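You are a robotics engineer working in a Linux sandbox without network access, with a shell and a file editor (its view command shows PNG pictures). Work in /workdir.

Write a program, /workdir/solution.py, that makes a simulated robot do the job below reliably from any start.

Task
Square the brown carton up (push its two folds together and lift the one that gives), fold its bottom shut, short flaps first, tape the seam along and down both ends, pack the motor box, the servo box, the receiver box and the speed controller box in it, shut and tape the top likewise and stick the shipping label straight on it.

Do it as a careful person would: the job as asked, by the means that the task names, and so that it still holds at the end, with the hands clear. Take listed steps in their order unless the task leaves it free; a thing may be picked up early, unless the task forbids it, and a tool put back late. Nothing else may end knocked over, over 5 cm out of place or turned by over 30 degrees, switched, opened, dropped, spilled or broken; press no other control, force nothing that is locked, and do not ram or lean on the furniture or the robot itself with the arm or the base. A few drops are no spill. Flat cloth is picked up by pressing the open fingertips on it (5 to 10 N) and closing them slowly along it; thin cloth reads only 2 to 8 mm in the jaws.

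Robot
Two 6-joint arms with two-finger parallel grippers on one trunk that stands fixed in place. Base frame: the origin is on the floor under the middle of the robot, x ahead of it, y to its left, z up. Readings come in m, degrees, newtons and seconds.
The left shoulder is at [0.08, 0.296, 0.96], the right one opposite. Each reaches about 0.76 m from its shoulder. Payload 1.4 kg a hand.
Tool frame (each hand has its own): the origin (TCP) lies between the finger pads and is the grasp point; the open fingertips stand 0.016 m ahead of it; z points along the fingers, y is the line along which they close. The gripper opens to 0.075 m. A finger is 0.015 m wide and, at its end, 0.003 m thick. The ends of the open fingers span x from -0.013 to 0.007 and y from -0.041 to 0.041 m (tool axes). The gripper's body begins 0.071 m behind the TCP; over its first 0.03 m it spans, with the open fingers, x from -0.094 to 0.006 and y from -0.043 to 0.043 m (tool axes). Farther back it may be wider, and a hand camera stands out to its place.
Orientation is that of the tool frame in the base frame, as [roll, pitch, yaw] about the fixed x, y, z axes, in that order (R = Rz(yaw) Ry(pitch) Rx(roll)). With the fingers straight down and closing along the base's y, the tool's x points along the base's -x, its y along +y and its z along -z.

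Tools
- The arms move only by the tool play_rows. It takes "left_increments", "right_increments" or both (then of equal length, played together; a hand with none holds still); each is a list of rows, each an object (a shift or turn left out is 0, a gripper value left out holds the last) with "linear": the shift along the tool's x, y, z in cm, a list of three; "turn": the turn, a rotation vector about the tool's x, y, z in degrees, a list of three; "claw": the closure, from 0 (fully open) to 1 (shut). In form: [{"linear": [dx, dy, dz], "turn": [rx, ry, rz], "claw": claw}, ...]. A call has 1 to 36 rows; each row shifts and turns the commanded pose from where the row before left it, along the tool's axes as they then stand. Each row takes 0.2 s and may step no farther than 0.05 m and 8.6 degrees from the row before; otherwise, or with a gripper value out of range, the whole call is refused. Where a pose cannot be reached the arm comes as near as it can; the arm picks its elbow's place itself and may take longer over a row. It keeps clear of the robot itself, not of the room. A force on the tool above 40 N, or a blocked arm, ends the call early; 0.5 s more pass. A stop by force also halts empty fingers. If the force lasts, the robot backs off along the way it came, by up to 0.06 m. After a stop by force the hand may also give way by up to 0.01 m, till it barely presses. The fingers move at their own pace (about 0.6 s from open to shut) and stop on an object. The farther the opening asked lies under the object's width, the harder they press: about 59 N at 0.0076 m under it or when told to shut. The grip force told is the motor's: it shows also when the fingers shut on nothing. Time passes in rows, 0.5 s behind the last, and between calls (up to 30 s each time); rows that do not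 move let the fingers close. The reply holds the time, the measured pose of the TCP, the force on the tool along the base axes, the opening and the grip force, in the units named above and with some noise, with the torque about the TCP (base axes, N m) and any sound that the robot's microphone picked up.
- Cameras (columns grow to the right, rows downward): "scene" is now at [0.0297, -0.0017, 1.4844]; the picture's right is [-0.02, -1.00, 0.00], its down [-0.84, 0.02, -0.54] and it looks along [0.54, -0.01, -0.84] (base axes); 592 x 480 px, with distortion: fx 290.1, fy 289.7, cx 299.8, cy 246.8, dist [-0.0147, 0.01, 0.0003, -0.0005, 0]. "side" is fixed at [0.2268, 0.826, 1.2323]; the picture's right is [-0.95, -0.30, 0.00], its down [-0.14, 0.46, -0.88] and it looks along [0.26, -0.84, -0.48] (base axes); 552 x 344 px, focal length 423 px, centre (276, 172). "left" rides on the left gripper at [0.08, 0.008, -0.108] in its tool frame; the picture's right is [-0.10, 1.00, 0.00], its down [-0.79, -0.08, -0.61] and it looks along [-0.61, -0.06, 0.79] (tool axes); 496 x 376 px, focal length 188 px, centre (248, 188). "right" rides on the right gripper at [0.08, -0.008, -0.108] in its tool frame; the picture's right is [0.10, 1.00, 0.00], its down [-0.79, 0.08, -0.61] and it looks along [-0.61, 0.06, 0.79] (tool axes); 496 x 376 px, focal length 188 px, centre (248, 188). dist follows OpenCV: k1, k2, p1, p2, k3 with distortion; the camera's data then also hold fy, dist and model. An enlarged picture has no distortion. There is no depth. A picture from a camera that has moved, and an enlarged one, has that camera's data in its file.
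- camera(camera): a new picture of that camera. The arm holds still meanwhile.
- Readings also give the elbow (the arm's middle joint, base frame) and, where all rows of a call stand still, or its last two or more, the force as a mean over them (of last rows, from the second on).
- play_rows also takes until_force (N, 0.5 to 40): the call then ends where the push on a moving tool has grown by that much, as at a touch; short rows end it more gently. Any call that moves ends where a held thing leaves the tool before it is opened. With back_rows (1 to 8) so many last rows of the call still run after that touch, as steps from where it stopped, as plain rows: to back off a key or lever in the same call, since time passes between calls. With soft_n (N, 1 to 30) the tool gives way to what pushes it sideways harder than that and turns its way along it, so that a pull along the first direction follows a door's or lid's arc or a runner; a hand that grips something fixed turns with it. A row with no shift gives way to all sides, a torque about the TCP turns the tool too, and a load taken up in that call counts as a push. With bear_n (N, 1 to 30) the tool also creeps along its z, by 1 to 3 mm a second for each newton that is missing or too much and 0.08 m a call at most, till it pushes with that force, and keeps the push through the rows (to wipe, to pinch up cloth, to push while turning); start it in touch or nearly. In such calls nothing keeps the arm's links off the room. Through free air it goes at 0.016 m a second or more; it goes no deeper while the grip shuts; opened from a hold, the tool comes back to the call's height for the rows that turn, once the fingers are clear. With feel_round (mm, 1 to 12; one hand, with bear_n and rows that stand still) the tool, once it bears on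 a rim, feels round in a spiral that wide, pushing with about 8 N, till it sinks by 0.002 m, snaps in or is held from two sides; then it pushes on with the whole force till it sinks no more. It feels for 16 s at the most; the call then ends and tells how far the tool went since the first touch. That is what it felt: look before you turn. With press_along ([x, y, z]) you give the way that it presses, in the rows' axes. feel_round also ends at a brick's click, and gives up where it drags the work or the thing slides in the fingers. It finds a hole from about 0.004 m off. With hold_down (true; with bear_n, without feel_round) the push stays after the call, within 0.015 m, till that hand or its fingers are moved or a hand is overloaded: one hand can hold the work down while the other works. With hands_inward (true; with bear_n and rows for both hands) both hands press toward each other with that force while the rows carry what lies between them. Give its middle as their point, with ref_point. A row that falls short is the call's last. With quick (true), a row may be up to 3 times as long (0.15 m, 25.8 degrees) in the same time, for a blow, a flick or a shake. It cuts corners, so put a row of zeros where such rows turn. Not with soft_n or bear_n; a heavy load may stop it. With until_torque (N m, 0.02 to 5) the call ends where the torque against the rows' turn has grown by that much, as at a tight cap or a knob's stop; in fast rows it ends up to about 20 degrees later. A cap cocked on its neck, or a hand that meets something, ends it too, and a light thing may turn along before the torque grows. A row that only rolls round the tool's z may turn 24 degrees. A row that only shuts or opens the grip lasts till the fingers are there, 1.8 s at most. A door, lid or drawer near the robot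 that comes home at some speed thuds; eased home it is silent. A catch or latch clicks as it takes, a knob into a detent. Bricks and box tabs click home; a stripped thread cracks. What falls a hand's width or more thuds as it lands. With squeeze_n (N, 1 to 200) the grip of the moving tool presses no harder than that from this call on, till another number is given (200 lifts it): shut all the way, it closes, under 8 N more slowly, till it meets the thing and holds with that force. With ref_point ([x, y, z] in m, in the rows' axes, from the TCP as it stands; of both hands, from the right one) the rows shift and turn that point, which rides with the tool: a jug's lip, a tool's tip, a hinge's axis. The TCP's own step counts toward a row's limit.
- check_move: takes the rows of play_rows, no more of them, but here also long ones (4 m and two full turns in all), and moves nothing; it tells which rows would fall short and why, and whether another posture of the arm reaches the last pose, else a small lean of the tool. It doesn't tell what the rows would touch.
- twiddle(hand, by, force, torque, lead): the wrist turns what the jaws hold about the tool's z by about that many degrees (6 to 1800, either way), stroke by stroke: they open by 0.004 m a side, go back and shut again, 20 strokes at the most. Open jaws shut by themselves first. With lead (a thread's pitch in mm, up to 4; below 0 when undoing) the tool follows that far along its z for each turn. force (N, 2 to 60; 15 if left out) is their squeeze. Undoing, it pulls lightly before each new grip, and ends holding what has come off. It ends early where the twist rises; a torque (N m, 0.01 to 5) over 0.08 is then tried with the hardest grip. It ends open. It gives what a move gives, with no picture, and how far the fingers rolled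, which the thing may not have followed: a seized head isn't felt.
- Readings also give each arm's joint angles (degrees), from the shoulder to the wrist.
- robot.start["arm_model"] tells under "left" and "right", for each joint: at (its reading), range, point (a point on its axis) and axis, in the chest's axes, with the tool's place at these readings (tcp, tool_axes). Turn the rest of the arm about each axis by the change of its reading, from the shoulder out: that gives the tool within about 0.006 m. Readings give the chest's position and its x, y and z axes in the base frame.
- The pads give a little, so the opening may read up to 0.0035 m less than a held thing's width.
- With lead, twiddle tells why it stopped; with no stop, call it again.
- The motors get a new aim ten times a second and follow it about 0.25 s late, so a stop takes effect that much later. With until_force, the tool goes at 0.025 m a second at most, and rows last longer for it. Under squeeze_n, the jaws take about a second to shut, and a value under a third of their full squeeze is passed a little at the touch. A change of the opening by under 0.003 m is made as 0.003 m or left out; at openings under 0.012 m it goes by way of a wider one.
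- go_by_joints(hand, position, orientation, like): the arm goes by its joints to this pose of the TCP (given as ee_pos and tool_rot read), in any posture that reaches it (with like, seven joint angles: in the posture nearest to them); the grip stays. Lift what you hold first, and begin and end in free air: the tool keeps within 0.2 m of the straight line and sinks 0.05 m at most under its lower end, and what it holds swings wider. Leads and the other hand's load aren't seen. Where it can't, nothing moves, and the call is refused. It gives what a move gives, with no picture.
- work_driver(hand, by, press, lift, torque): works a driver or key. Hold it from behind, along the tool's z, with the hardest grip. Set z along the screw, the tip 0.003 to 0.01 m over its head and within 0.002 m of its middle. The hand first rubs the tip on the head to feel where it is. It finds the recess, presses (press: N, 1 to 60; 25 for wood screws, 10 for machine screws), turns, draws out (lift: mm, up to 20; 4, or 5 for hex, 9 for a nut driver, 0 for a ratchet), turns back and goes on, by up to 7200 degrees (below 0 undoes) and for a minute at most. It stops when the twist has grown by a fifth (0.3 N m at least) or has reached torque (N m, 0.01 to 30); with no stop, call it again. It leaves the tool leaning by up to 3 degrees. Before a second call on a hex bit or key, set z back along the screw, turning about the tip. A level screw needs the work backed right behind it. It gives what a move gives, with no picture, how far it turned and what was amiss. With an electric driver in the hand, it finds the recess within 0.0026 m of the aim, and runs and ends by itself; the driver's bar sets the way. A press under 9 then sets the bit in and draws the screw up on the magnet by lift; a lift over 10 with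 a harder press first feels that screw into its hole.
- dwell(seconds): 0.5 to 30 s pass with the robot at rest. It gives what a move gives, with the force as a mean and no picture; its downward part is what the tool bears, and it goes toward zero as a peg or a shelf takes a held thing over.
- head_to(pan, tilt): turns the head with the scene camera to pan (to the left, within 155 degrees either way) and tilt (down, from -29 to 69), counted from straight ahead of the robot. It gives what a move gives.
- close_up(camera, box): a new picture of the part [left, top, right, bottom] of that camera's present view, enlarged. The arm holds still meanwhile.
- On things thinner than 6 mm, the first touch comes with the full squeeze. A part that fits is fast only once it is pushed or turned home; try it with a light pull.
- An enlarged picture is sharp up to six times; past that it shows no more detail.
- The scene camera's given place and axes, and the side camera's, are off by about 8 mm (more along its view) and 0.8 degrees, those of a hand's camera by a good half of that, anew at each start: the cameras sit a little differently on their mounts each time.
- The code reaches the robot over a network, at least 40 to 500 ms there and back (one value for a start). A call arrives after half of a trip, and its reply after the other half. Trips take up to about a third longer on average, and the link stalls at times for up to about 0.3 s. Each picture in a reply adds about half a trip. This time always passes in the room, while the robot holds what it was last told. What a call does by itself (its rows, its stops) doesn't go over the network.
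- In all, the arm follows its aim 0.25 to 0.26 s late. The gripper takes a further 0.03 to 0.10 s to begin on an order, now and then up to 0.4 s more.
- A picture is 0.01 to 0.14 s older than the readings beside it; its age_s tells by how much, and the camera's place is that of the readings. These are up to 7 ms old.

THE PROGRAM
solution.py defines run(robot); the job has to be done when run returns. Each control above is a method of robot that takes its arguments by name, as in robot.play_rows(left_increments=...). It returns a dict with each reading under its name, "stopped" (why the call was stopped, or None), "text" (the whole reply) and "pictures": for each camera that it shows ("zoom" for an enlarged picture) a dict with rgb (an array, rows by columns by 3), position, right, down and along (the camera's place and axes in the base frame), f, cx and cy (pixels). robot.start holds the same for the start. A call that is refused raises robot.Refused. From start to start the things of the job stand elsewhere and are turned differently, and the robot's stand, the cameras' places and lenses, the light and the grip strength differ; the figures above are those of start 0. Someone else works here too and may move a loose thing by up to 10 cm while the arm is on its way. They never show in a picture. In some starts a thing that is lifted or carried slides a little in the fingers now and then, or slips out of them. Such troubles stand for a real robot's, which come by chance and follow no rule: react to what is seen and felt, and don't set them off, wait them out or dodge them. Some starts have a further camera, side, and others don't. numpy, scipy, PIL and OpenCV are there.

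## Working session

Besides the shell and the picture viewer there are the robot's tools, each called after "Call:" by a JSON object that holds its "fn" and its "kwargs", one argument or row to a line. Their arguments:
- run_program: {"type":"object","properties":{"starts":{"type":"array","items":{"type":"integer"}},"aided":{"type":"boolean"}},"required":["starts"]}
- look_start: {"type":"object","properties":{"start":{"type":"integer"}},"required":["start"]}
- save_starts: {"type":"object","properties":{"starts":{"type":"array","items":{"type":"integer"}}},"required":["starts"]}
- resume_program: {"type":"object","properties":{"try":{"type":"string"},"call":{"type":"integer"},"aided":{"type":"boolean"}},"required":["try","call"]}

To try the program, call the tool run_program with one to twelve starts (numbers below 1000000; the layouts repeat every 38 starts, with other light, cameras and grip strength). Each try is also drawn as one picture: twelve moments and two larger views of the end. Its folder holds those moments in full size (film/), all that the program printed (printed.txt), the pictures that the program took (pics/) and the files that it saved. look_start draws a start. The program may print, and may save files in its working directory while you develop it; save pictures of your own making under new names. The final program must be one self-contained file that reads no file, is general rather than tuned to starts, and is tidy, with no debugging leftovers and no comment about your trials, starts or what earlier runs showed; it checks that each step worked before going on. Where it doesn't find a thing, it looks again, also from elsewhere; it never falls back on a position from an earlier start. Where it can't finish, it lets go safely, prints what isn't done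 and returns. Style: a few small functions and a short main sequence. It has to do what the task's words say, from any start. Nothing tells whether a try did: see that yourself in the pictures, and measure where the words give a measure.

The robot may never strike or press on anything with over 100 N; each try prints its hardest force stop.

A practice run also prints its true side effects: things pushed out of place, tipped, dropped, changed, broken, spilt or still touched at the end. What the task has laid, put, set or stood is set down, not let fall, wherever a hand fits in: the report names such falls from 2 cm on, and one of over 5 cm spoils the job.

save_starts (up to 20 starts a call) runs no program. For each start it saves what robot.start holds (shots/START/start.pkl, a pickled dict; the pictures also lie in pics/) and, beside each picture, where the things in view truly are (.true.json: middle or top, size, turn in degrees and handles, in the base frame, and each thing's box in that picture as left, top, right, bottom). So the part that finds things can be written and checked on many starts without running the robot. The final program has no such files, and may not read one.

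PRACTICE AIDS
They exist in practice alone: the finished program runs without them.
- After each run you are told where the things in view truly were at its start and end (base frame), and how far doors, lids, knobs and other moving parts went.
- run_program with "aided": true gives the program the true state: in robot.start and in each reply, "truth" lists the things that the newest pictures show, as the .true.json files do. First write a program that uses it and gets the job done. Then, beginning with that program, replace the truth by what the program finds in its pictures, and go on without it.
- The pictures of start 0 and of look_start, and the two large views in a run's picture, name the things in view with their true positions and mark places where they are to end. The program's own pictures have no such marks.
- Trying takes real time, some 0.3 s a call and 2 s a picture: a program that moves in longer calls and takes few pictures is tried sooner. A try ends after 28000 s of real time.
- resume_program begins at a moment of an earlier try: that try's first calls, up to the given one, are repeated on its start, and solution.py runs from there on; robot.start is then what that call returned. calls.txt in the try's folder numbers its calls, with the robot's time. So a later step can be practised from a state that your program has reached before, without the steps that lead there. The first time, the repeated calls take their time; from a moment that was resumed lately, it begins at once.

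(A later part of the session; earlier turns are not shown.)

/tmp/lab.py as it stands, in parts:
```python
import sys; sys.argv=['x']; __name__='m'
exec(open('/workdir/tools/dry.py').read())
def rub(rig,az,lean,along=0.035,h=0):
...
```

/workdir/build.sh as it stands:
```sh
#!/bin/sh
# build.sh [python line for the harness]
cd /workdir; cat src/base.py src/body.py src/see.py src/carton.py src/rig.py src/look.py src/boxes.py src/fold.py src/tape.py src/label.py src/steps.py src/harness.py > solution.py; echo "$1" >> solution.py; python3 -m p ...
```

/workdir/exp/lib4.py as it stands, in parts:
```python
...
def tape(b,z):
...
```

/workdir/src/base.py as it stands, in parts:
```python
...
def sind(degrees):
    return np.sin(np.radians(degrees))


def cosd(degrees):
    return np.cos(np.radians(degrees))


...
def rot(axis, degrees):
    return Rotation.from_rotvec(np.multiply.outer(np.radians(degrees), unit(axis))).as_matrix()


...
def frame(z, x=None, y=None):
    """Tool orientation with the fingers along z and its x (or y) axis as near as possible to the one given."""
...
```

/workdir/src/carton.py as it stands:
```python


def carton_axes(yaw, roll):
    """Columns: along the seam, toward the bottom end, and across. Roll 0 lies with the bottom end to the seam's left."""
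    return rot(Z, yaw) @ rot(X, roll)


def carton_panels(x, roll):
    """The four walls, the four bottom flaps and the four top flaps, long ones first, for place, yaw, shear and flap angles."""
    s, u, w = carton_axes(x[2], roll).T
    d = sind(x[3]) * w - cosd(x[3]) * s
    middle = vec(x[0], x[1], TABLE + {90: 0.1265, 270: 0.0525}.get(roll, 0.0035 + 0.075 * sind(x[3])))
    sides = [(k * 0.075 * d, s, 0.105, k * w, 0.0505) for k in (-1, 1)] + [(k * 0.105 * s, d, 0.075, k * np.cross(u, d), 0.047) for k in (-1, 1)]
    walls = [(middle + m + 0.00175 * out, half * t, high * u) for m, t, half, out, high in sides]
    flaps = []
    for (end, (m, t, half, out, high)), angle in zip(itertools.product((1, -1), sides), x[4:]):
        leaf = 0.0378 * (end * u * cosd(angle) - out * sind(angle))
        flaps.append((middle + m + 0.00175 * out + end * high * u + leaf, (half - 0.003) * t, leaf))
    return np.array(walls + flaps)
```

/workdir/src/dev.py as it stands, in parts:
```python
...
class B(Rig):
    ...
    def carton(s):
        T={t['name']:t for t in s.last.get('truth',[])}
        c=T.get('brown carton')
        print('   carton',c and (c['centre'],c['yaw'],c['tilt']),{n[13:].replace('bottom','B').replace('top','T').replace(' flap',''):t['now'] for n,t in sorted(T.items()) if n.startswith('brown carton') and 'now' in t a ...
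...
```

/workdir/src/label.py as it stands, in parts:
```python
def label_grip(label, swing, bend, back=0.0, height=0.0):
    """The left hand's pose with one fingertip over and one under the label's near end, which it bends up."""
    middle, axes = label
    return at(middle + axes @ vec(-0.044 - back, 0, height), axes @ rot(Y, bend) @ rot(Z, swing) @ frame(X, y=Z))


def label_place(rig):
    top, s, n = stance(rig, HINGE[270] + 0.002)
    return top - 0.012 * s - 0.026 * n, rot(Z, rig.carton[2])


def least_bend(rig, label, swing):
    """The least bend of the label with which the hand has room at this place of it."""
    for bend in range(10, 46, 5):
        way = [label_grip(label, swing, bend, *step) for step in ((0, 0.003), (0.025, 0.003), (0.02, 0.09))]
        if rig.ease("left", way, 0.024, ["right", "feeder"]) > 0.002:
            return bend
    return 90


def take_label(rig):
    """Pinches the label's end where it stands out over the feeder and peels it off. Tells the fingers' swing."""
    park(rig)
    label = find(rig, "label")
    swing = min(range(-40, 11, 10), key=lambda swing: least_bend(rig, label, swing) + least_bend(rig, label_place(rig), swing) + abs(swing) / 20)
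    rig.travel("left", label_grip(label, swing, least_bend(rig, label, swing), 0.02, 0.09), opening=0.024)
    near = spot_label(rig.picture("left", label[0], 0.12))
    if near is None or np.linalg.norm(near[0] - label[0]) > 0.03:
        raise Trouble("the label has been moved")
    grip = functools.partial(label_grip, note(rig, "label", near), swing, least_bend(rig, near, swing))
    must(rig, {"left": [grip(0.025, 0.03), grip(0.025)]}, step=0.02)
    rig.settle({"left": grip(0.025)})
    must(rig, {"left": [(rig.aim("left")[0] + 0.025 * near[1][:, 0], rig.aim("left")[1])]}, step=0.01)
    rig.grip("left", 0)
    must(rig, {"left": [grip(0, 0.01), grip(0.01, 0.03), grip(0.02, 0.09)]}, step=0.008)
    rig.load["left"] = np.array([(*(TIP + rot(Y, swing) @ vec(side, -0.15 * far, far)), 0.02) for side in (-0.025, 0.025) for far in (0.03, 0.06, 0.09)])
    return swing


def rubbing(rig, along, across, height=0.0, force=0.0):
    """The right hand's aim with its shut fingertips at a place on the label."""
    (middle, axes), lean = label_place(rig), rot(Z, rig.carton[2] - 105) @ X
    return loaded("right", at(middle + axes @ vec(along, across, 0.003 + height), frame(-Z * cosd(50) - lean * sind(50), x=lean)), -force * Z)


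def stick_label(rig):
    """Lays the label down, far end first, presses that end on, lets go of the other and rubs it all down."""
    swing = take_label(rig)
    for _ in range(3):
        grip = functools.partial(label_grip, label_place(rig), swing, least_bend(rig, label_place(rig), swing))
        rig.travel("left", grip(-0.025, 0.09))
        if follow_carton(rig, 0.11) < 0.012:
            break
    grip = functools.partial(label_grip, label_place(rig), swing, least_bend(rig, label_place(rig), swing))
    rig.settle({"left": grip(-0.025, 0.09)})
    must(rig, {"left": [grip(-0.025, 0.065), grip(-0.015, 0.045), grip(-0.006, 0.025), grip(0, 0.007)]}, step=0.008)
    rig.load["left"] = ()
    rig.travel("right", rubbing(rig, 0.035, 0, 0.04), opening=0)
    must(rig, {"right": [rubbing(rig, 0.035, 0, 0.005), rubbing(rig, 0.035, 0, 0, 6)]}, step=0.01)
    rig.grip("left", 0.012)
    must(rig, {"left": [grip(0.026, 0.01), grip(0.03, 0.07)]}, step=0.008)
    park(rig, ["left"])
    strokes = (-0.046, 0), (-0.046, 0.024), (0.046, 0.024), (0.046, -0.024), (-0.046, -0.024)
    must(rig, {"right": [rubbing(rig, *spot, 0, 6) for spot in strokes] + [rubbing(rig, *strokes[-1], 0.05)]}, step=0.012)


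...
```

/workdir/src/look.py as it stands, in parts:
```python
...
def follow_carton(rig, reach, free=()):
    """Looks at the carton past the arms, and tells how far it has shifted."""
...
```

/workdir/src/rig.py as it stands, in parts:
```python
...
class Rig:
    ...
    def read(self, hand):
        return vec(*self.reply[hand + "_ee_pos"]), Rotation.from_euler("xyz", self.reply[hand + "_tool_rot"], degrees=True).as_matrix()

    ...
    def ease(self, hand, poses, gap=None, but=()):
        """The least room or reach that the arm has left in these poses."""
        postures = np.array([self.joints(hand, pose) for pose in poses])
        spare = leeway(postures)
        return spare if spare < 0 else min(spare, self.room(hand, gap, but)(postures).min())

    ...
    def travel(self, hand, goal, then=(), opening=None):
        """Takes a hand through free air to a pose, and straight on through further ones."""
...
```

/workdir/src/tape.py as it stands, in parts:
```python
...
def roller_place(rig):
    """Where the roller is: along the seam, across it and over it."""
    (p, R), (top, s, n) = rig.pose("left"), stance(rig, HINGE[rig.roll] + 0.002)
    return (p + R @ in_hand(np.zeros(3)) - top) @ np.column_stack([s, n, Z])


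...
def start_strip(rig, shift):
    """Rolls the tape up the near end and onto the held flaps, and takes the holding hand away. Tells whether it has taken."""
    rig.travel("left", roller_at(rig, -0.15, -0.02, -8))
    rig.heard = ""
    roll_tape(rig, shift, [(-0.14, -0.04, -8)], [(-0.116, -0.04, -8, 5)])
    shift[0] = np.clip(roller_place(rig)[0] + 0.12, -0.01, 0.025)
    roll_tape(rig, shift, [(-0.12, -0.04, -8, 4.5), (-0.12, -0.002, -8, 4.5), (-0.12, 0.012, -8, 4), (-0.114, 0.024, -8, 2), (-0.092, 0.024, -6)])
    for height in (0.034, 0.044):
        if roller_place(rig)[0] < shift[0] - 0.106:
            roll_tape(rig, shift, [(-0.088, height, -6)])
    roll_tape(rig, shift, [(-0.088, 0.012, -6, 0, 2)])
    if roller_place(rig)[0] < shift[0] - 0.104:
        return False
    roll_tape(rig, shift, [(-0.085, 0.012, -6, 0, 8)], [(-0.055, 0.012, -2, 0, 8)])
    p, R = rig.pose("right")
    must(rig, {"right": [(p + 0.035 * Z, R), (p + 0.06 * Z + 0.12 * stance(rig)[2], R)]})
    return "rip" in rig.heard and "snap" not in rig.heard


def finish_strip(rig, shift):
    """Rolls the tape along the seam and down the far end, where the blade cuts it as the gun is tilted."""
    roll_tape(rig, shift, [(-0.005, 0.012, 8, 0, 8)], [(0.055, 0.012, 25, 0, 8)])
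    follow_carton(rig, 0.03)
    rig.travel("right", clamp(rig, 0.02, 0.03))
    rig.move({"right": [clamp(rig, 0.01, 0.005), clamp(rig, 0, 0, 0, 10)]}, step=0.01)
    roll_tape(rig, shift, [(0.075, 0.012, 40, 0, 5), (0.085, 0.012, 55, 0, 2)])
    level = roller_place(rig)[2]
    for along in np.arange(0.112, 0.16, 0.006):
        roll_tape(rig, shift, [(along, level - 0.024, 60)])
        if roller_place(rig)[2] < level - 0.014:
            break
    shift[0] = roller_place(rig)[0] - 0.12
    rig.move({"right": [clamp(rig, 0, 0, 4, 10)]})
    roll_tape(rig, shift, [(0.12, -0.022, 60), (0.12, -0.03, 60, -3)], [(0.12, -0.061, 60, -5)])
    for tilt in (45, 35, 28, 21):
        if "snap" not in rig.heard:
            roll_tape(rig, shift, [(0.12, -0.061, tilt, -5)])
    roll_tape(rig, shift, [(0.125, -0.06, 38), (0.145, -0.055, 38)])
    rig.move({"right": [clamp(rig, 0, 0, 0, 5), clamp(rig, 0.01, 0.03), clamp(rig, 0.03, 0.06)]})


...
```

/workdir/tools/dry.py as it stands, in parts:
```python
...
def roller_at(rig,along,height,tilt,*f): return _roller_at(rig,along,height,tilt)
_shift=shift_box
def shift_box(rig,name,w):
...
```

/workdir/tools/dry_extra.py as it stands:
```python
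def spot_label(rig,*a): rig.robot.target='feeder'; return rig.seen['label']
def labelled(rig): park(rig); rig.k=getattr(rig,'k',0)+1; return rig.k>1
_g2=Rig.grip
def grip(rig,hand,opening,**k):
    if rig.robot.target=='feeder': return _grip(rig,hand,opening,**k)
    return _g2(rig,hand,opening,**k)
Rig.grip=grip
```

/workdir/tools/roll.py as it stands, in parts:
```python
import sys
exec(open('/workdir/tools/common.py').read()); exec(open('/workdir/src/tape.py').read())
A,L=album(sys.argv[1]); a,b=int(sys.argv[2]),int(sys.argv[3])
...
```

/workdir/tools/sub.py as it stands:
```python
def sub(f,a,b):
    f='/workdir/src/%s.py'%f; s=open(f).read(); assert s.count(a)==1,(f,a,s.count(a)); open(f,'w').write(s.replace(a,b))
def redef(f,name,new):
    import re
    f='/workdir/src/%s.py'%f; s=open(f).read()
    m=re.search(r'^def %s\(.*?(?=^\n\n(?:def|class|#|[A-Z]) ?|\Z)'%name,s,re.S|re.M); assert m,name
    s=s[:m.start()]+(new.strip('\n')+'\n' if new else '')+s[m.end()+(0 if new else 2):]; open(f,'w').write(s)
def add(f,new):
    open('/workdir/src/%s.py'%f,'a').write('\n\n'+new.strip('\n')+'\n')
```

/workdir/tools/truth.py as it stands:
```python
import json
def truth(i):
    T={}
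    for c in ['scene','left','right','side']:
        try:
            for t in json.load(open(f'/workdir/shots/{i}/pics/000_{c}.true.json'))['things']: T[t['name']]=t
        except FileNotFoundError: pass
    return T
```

```bash
cd /workdir && python3 - <<'EOF'
exec(open('/workdir/tools/sub.py').read())
sub('label','((0, 0.003), (0.025, 0.003), (0.02, 0.09))','((0, 0.012), (0.025, 0.012), (0.02, 0.09))')
sub('label','rig.ease("left", way, 0.024,','rig.ease("left", way, 0.012,')
s=open('/workdir/src/tape.py').read()
s=s.replace('(0.085, 0.012, 55, 0, 2)','(0.085, 0.012, 52, 0, 2)').replace(', 60)',', 55)').replace(', 60, -',', 55, -').replace('(-0.055, 0.012, -2, 0, 8)','(-0.063, 0.012, -2, 0, 8)')
open('/workdir/src/tape.py','w').write(s)
s=open('/workdir/tools/dry.py').read()
s=s.replace("_shift=shift_box","_rp=roller_place\ndef roller_place(rig):\n    w=rig.pose; rig.pose=rig.aim; r=_rp(rig); del rig.pose; return r\n_shift=shift_box")
open('/workdir/tools/dry.py','w').write(s)
EOF
grep -n " 55" src/tape.py | cut -c1-170; python3 /tmp/lab.py
```

```text
119:        points = (-0.15, -0.02, -8), (-0.14, -0.04, -8), (-0.118, 0.022, -8), (0.135, -0.008, 55), (0.118, -0.06, 55), (0.16, -0.06, 35)
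185:        roll_tape(rig, shift, [(along, level - 0.024, 55)])
190:    roll_tape(rig, shift, [(0.12, -0.022, 55), (0.12, -0.03, 55, -3)], [(0.12, -0.061, 55, -5)])
210:        expect_flaps(rig, 0, 55)
0 (0.2440000000000001, -0.4399999999999997, 0.7880000000000014) [0.425 0.08 ] 36 room 34
   -50 90 30 [(37, -120, 40), (29, -105, 60), (28, -105, 50), (25, -105, 70), (20, -120, 50)]
   -40 90 30 [(37, -120, 40), (29, -105, 60), (28, -105, 50), (25, -105, 70), (20, -120, 50)]
   -30 10 30 [(37, -120, 40), (29, -105, 60), (28, -105, 50), (25, -105, 70), (20, -120, 50)]
   -20 15 30 [(37, -120, 40), (29, -105, 60), (28, -105, 50), (25, -105, 70), (20, -120, 50)]
   -10 20 30 [(25, -105, 70), (21, -105, 60), (20, -120, 50), (19, -120, 40), (13, -120, 60)]
   0 20 35 [(0, -120, 50), (-2, -120, 60), (-3, -120, 70), (-4, -105, 70), (-9, -120, 40)]
   10 20 45 [(-30, -105, 70), (-31, -105, 60), (-32, -120, 40), (-34, -105, 50), (-38, -120, 50)]
2 (0.2480000000000001, -0.5879999999999999, 0.6090262717923108) [0.425 0.04 ] 36 room 26
   -50 15 30 [(37, -120, 40), (37, -120, 30), (34, -105, 50), (31, -105, 40), (29, -105, 60)]
   -40 25 30 [(37, -120, 40), (37, -120, 30), (34, -105, 50), (31, -105, 40), (29, -105, 60)]
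   -30 25 30 [(37, -120, 40), (37, -120, 30), (34, -105, 50), (31, -105, 40), (29, -105, 60)]
   -20 25 30 [(37, -120, 40), (29, -105, 60), (28, -105, 50), (25, -105, 70), (23, -120, 30)]
   -10 25 30 [(20, -120, 50), (16, -105, 70), (15, -120, 40), (13, -105, 60), (13, -120, 60)]
   0 25 35 [(7, -120, 50), (1, -120, 60), (-5, -120, 70), (-5, -120, 40), (-21, -105, 70)]
   10 20 none
32 (0.3480000000000002, -0.5199999999999998, 0.6880000000000013) [0.433 0.06 ] 36 room 28
   -50 10 30 [(37, -120, 40), (30, -105, 50), (29, -105, 60), (25, -105, 70), (20, -120, 50)]
   -40 10 30 [(37, -120, 40), (30, -105, 50), (29, -105, 60), (25, -105, 70), (20, -120, 50)]
   -30 10 30 [(37, -120, 40), (30, -105, 50), (29, -105, 60), (25, -105, 70), (20, -120, 50)]
   -20 10 30 [(37, -120, 40), (29, -105, 60), (29, -105, 50), (25, -105, 70), (20, -120, 50)]
   -10 10 30 [(20, -120, 50), (19, -105, 70), (14, -105, 60), (13, -120, 60), (13, -120, 40)]
   0 10 35 [(0, -120, 50), (-4, -120, 60), (-6, -120, 70), (-11, -120, 40), (-16, -105, 70)]
   10 10 none
21 (0.2640000000000001, -0.4279999999999997, 0.7840000000000014) [0.425 0.08 ] 36 room 34
   -50 90 30 [(37, -120, 40), (29, -105, 60), (28, -105, 50), (25, -105, 70), (20, -120, 50)]
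   -40 90 30 [(37, -120, 40), (29, -105, 60), (28, -105, 50), (25, -105, 70), (20, -120, 50)]
   -30 90 30 [(37, -120, 40), (29, -105, 60), (28, -105, 50), (25, -105, 70), (20, -120, 50)]
   -20 20 30 [(37, -120, 40), (29, -105, 60), (28, -105, 50), (25, -105, 70), (20, -120, 50)]
   -10 30 30 [(25, -105, 70), (21, -105, 60), (20, -120, 50), (19, -120, 40), (13, -120, 60)]
   0 30 35 [(0, -120, 50), (-2, -120, 60), (-3, -120, 70), (-4, -105, 70), (-9, -120, 40)]
   10 30 45 [(-30, -105, 70), (-31, -105, 60), (-32, -120, 40), (-34, -105, 50), (-38, -120, 50)]
```

```bash
cd /workdir && python3 - <<'EOF'
exec(open('/workdir/tools/sub.py').read())
redef('label','least_bend','''def least_bend(rig, label, swing):
    """The least bend of the label with which the hand has room at the feeder."""
    for bend in range(10, 46, 5):
        if rig.ease("left", [label_grip(label, swing, bend, *step) for step in ((-0.005, 0), (0.03, 0), (0.02, 0.09))], 0.024, ["right", "feeder"]) > 0.008:
            return bend
    return 50
''')
sub('label','''min(range(-40, 11, 10), key=lambda swing: least_bend(rig, label, swing) + least_bend(rig, label_place(rig), swing) + abs(swing) / 20)''','''min(range(-15, -41, -5), key=lambda swing: least_bend(rig, label, swing) + abs(swing + 25) / 2)''')
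sub('label','''rot(Z, rig.carton[2] - 105) @ X''','''rot(Z, rig.carton[2] - 118) @ X''')
sub('label','''frame(-Z * cosd(50) - lean * sind(50), x=lean)''','''frame(-Z * cosd(42) - lean * sind(42), x=lean)''')
sub('label','''    for _ in range(3):
        grip = functools.partial(label_grip, label_place(rig), swing, least_bend(rig, label_place(rig), swing))
        rig.travel("left", grip(-0.025, 0.09))
        if follow_carton(rig, 0.11) < 0.012:
            break
    grip = functools.partial(label_grip, label_place(rig), swing, least_bend(rig, label_place(rig), swing))
''','''
    def grip(back, height):
        return label_grip(label_place(rig), swing, 33, back, height)
    for _ in range(3):
        rig.travel("left", grip(-0.025, 0.09))
        if follow_carton(rig, 0.11) < 0.012:
            break
''')
EOF
LIM=0.002 python3 tools/dry.py 2>&1 | cut -c1-400
```

```text
0 calls 333 cpu 11 4 tape_seam:arms -1(start_strip/roll_tape) tape_seam:arms -3(start_strip/roll_tape)
1 calls 326 cpu 12 4 tape_seam:arms -1(start_strip/roll_tape) tape_seam:arms -3(start_strip/roll_tape)
3 calls 298 cpu 9 2 tape_seam:arms -1(start_strip/roll_tape) tape_seam:arms -3(start_strip/roll_tape)
2 calls 338 cpu 13 5 tape_seam:arms 0(start_strip/roll_tape) tape_seam:arms -2(start_strip/roll_tape)
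4 calls 316 cpu 11 3 tape_seam:arms -1(start_strip/roll_tape) tape_seam:arms -3(start_strip/roll_tape)
5 calls 328 cpu 11 4 tape_seam:arms -1(start_strip/roll_tape) tape_seam:arms -3(start_strip/roll_tape)
6 calls 316 cpu 12 3 tape_seam:arms -1(start_strip/roll_tape) tape_seam:arms -3(start_strip/roll_tape)
7 calls 318 cpu 11 3 tape_seam:arms -1(start_strip/roll_tape) tape_seam:arms -3(start_strip/roll_tape)
8 calls 318 cpu 11 3 tape_seam:arms -1(start_strip/roll_tape) pack:motor  0(take_box/pick_up) tape_seam:arms -3(start_strip/roll_tape)
9 calls 329 cpu 12 4 tape_seam:arms -1(start_strip/roll_tape) pack:motor  1(take_box/pick_up) tape_seam:arms -3(start_strip/roll_tape)
10 calls 304 cpu 11 2 tape_seam:arms -1(start_strip/roll_tape) tape_seam:arms -3(start_strip/roll_tape)
11 calls 329 cpu 11 4 tape_seam:arms -1(start_strip/roll_tape) pack:motor  1(take_box/pick_up) tape_seam:arms -3(start_strip/roll_tape) label_car:jointl 2(stick_label/take_label)
12 calls 328 cpu 15 4 tape_seam:arms -1(start_strip/roll_tape) tape_seam:arms -3(start_strip/roll_tape)
13 calls 328 cpu 12 4 tape_seam:arms -1(start_strip/roll_tape) tape_seam:arms -3(start_strip/roll_tape)
15 calls 298 cpu 10 2 tape_seam:arms -1(start_strip/roll_tape) tape_seam:arms -3(start_strip/roll_tape)
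14 calls 329 cpu 13 4 tape_seam:arms -1(start_strip/roll_tape) tape_seam:arms -3(start_strip/roll_tape)
16 calls 353 cpu 12 6 tape_seam:arms -1(start_strip/roll_tape) tape_seam:arms -3(start_strip/roll_tape)
17 calls 314 cpu 12 3 tape_seam:arms 0(start_strip/roll_tape) tape_seam:arms -2(start_strip/roll_tape)
18 calls 317 cpu 11 3 tape_seam:arms -1(start_strip/roll_tape) pack:fixed 1(grip/grip) tape_seam:arms -3(start_strip/roll_tape)
19 calls 304 cpu 10 2 tape_seam:arms -1(start_strip/roll_tape) tape_seam:arms -3(start_strip/roll_tape)
20 calls 315 cpu 10 3 tape_seam:arms -1(start_strip/roll_tape) tape_seam:arms -3(start_strip/roll_tape)
21 calls 329 cpu 10 4 tape_seam:arms -1(start_strip/roll_tape) pack:motor  1(take_box/pick_up) tape_seam:arms -3(start_strip/roll_tape)
22 calls 292 cpu 11 1 tape_seam:arms -1(start_strip/roll_tape) tape_seam:arms -3(start_strip/roll_tape)
23 calls 342 cpu 11 5 tape_seam:arms -1(start_strip/roll_tape) tape_seam:arms -3(start_strip/roll_tape)
24 calls 331 cpu 12 4 tape_seam:arms -1(start_strip/roll_tape) tape_seam:arms -3(start_strip/roll_tape)
25 calls 329 cpu 11 4 tape_seam:arms -1(start_strip/roll_tape) tape_seam:arms -3(start_strip/roll_tape)
26 calls 303 cpu 11 2 clear_tab:jointr 2(take_box/travel) tape_seam:arms -1(start_strip/roll_tape) tape_seam:arms -3(start_strip/roll_tape)
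27 calls 316 cpu 11 3 tape_seam:arms -1(start_strip/roll_tape) tape_seam:arms -3(start_strip/roll_tape)
28 calls 328 cpu 11 4 tape_seam:arms -1(start_strip/roll_tape) pack:motor  1(take_box/pick_up) tape_seam:arms -3(start_strip/roll_tape)
29 calls 353 cpu 13 6 tape_seam:arms -1(start_strip/roll_tape) tape_seam:arms -3(start_strip/roll_tape)
30 calls 341 cpu 12 5 tape_seam:arms -1(start_strip/roll_tape) tape_seam:arms -3(start_strip/roll_tape)
31 calls 328 cpu 11 4 tape_seam:arms -1(start_strip/roll_tape) tape_seam:arms -3(start_strip/roll_tape)
32 calls 300 cpu 12 2 tape_seam:arms -1(start_strip/roll_tape) pack:motor  1(take_box/pick_up) tape_seam:arms -3(start_strip/roll_tape)
33 calls 312 cpu 11 3 tape_seam:arms -1(start_strip/roll_tape) tape_seam:arms -3(start_strip/roll_tape)
34 calls 329 cpu 14 4 tape_seam:arms -1(start_strip/roll_tape) tape_seam:arms -3(start_strip/roll_tape)
35 calls 328 cpu 13 4 tape_seam:arms -1(start_strip/roll_tape) tape_seam:arms -3(start_strip/roll_tape)
36 calls 305 cpu 12 2 tape_seam:arms -1(start_strip/roll_tape) tape_seam:arms -3(start_strip/roll_tape)
37 calls 316 cpu 12 3 tape_seam:arms -1(start_strip/roll_tape) tape_seam:arms -3(start_strip/roll_tape)
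```

```bash
cd /workdir && V=2 LIM=0.006 python3 tools/dry.py 0 2>&1 | cut -c1-300; ./build.sh "ROLLS=1
spy_on('hold_flaps', lambda r, rig: peek(rig))
spy_on('finish_strip', lambda r, rig, s: peek(rig))
"
```

```text
  arms 104 -1 (4, 38, 16) (5, 54, 38) L 
  arms 105 1 (0, 39, 11) (5, 54, 38)  R
  arms 278 -3 (4, 38, 16) (5, 54, 38) L 
  arms 279 0 (0, 39, 11) (5, 54, 38)  R
0 calls 333 cpu 13 mot[41  3]>[ 34 -36] ser[ 43 -14]>[ 41 -40] spe[ 39 -30]>[ 40 -30] rec[ 61 -16]>[ 41 -33] lay_strai:fixed 5(lay_straight/drag_flat) tape_seam:arms -1(start_strip/roll_tape) tape_seam:arms -3(start_strip/roll_tape)
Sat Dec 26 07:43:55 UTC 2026
```

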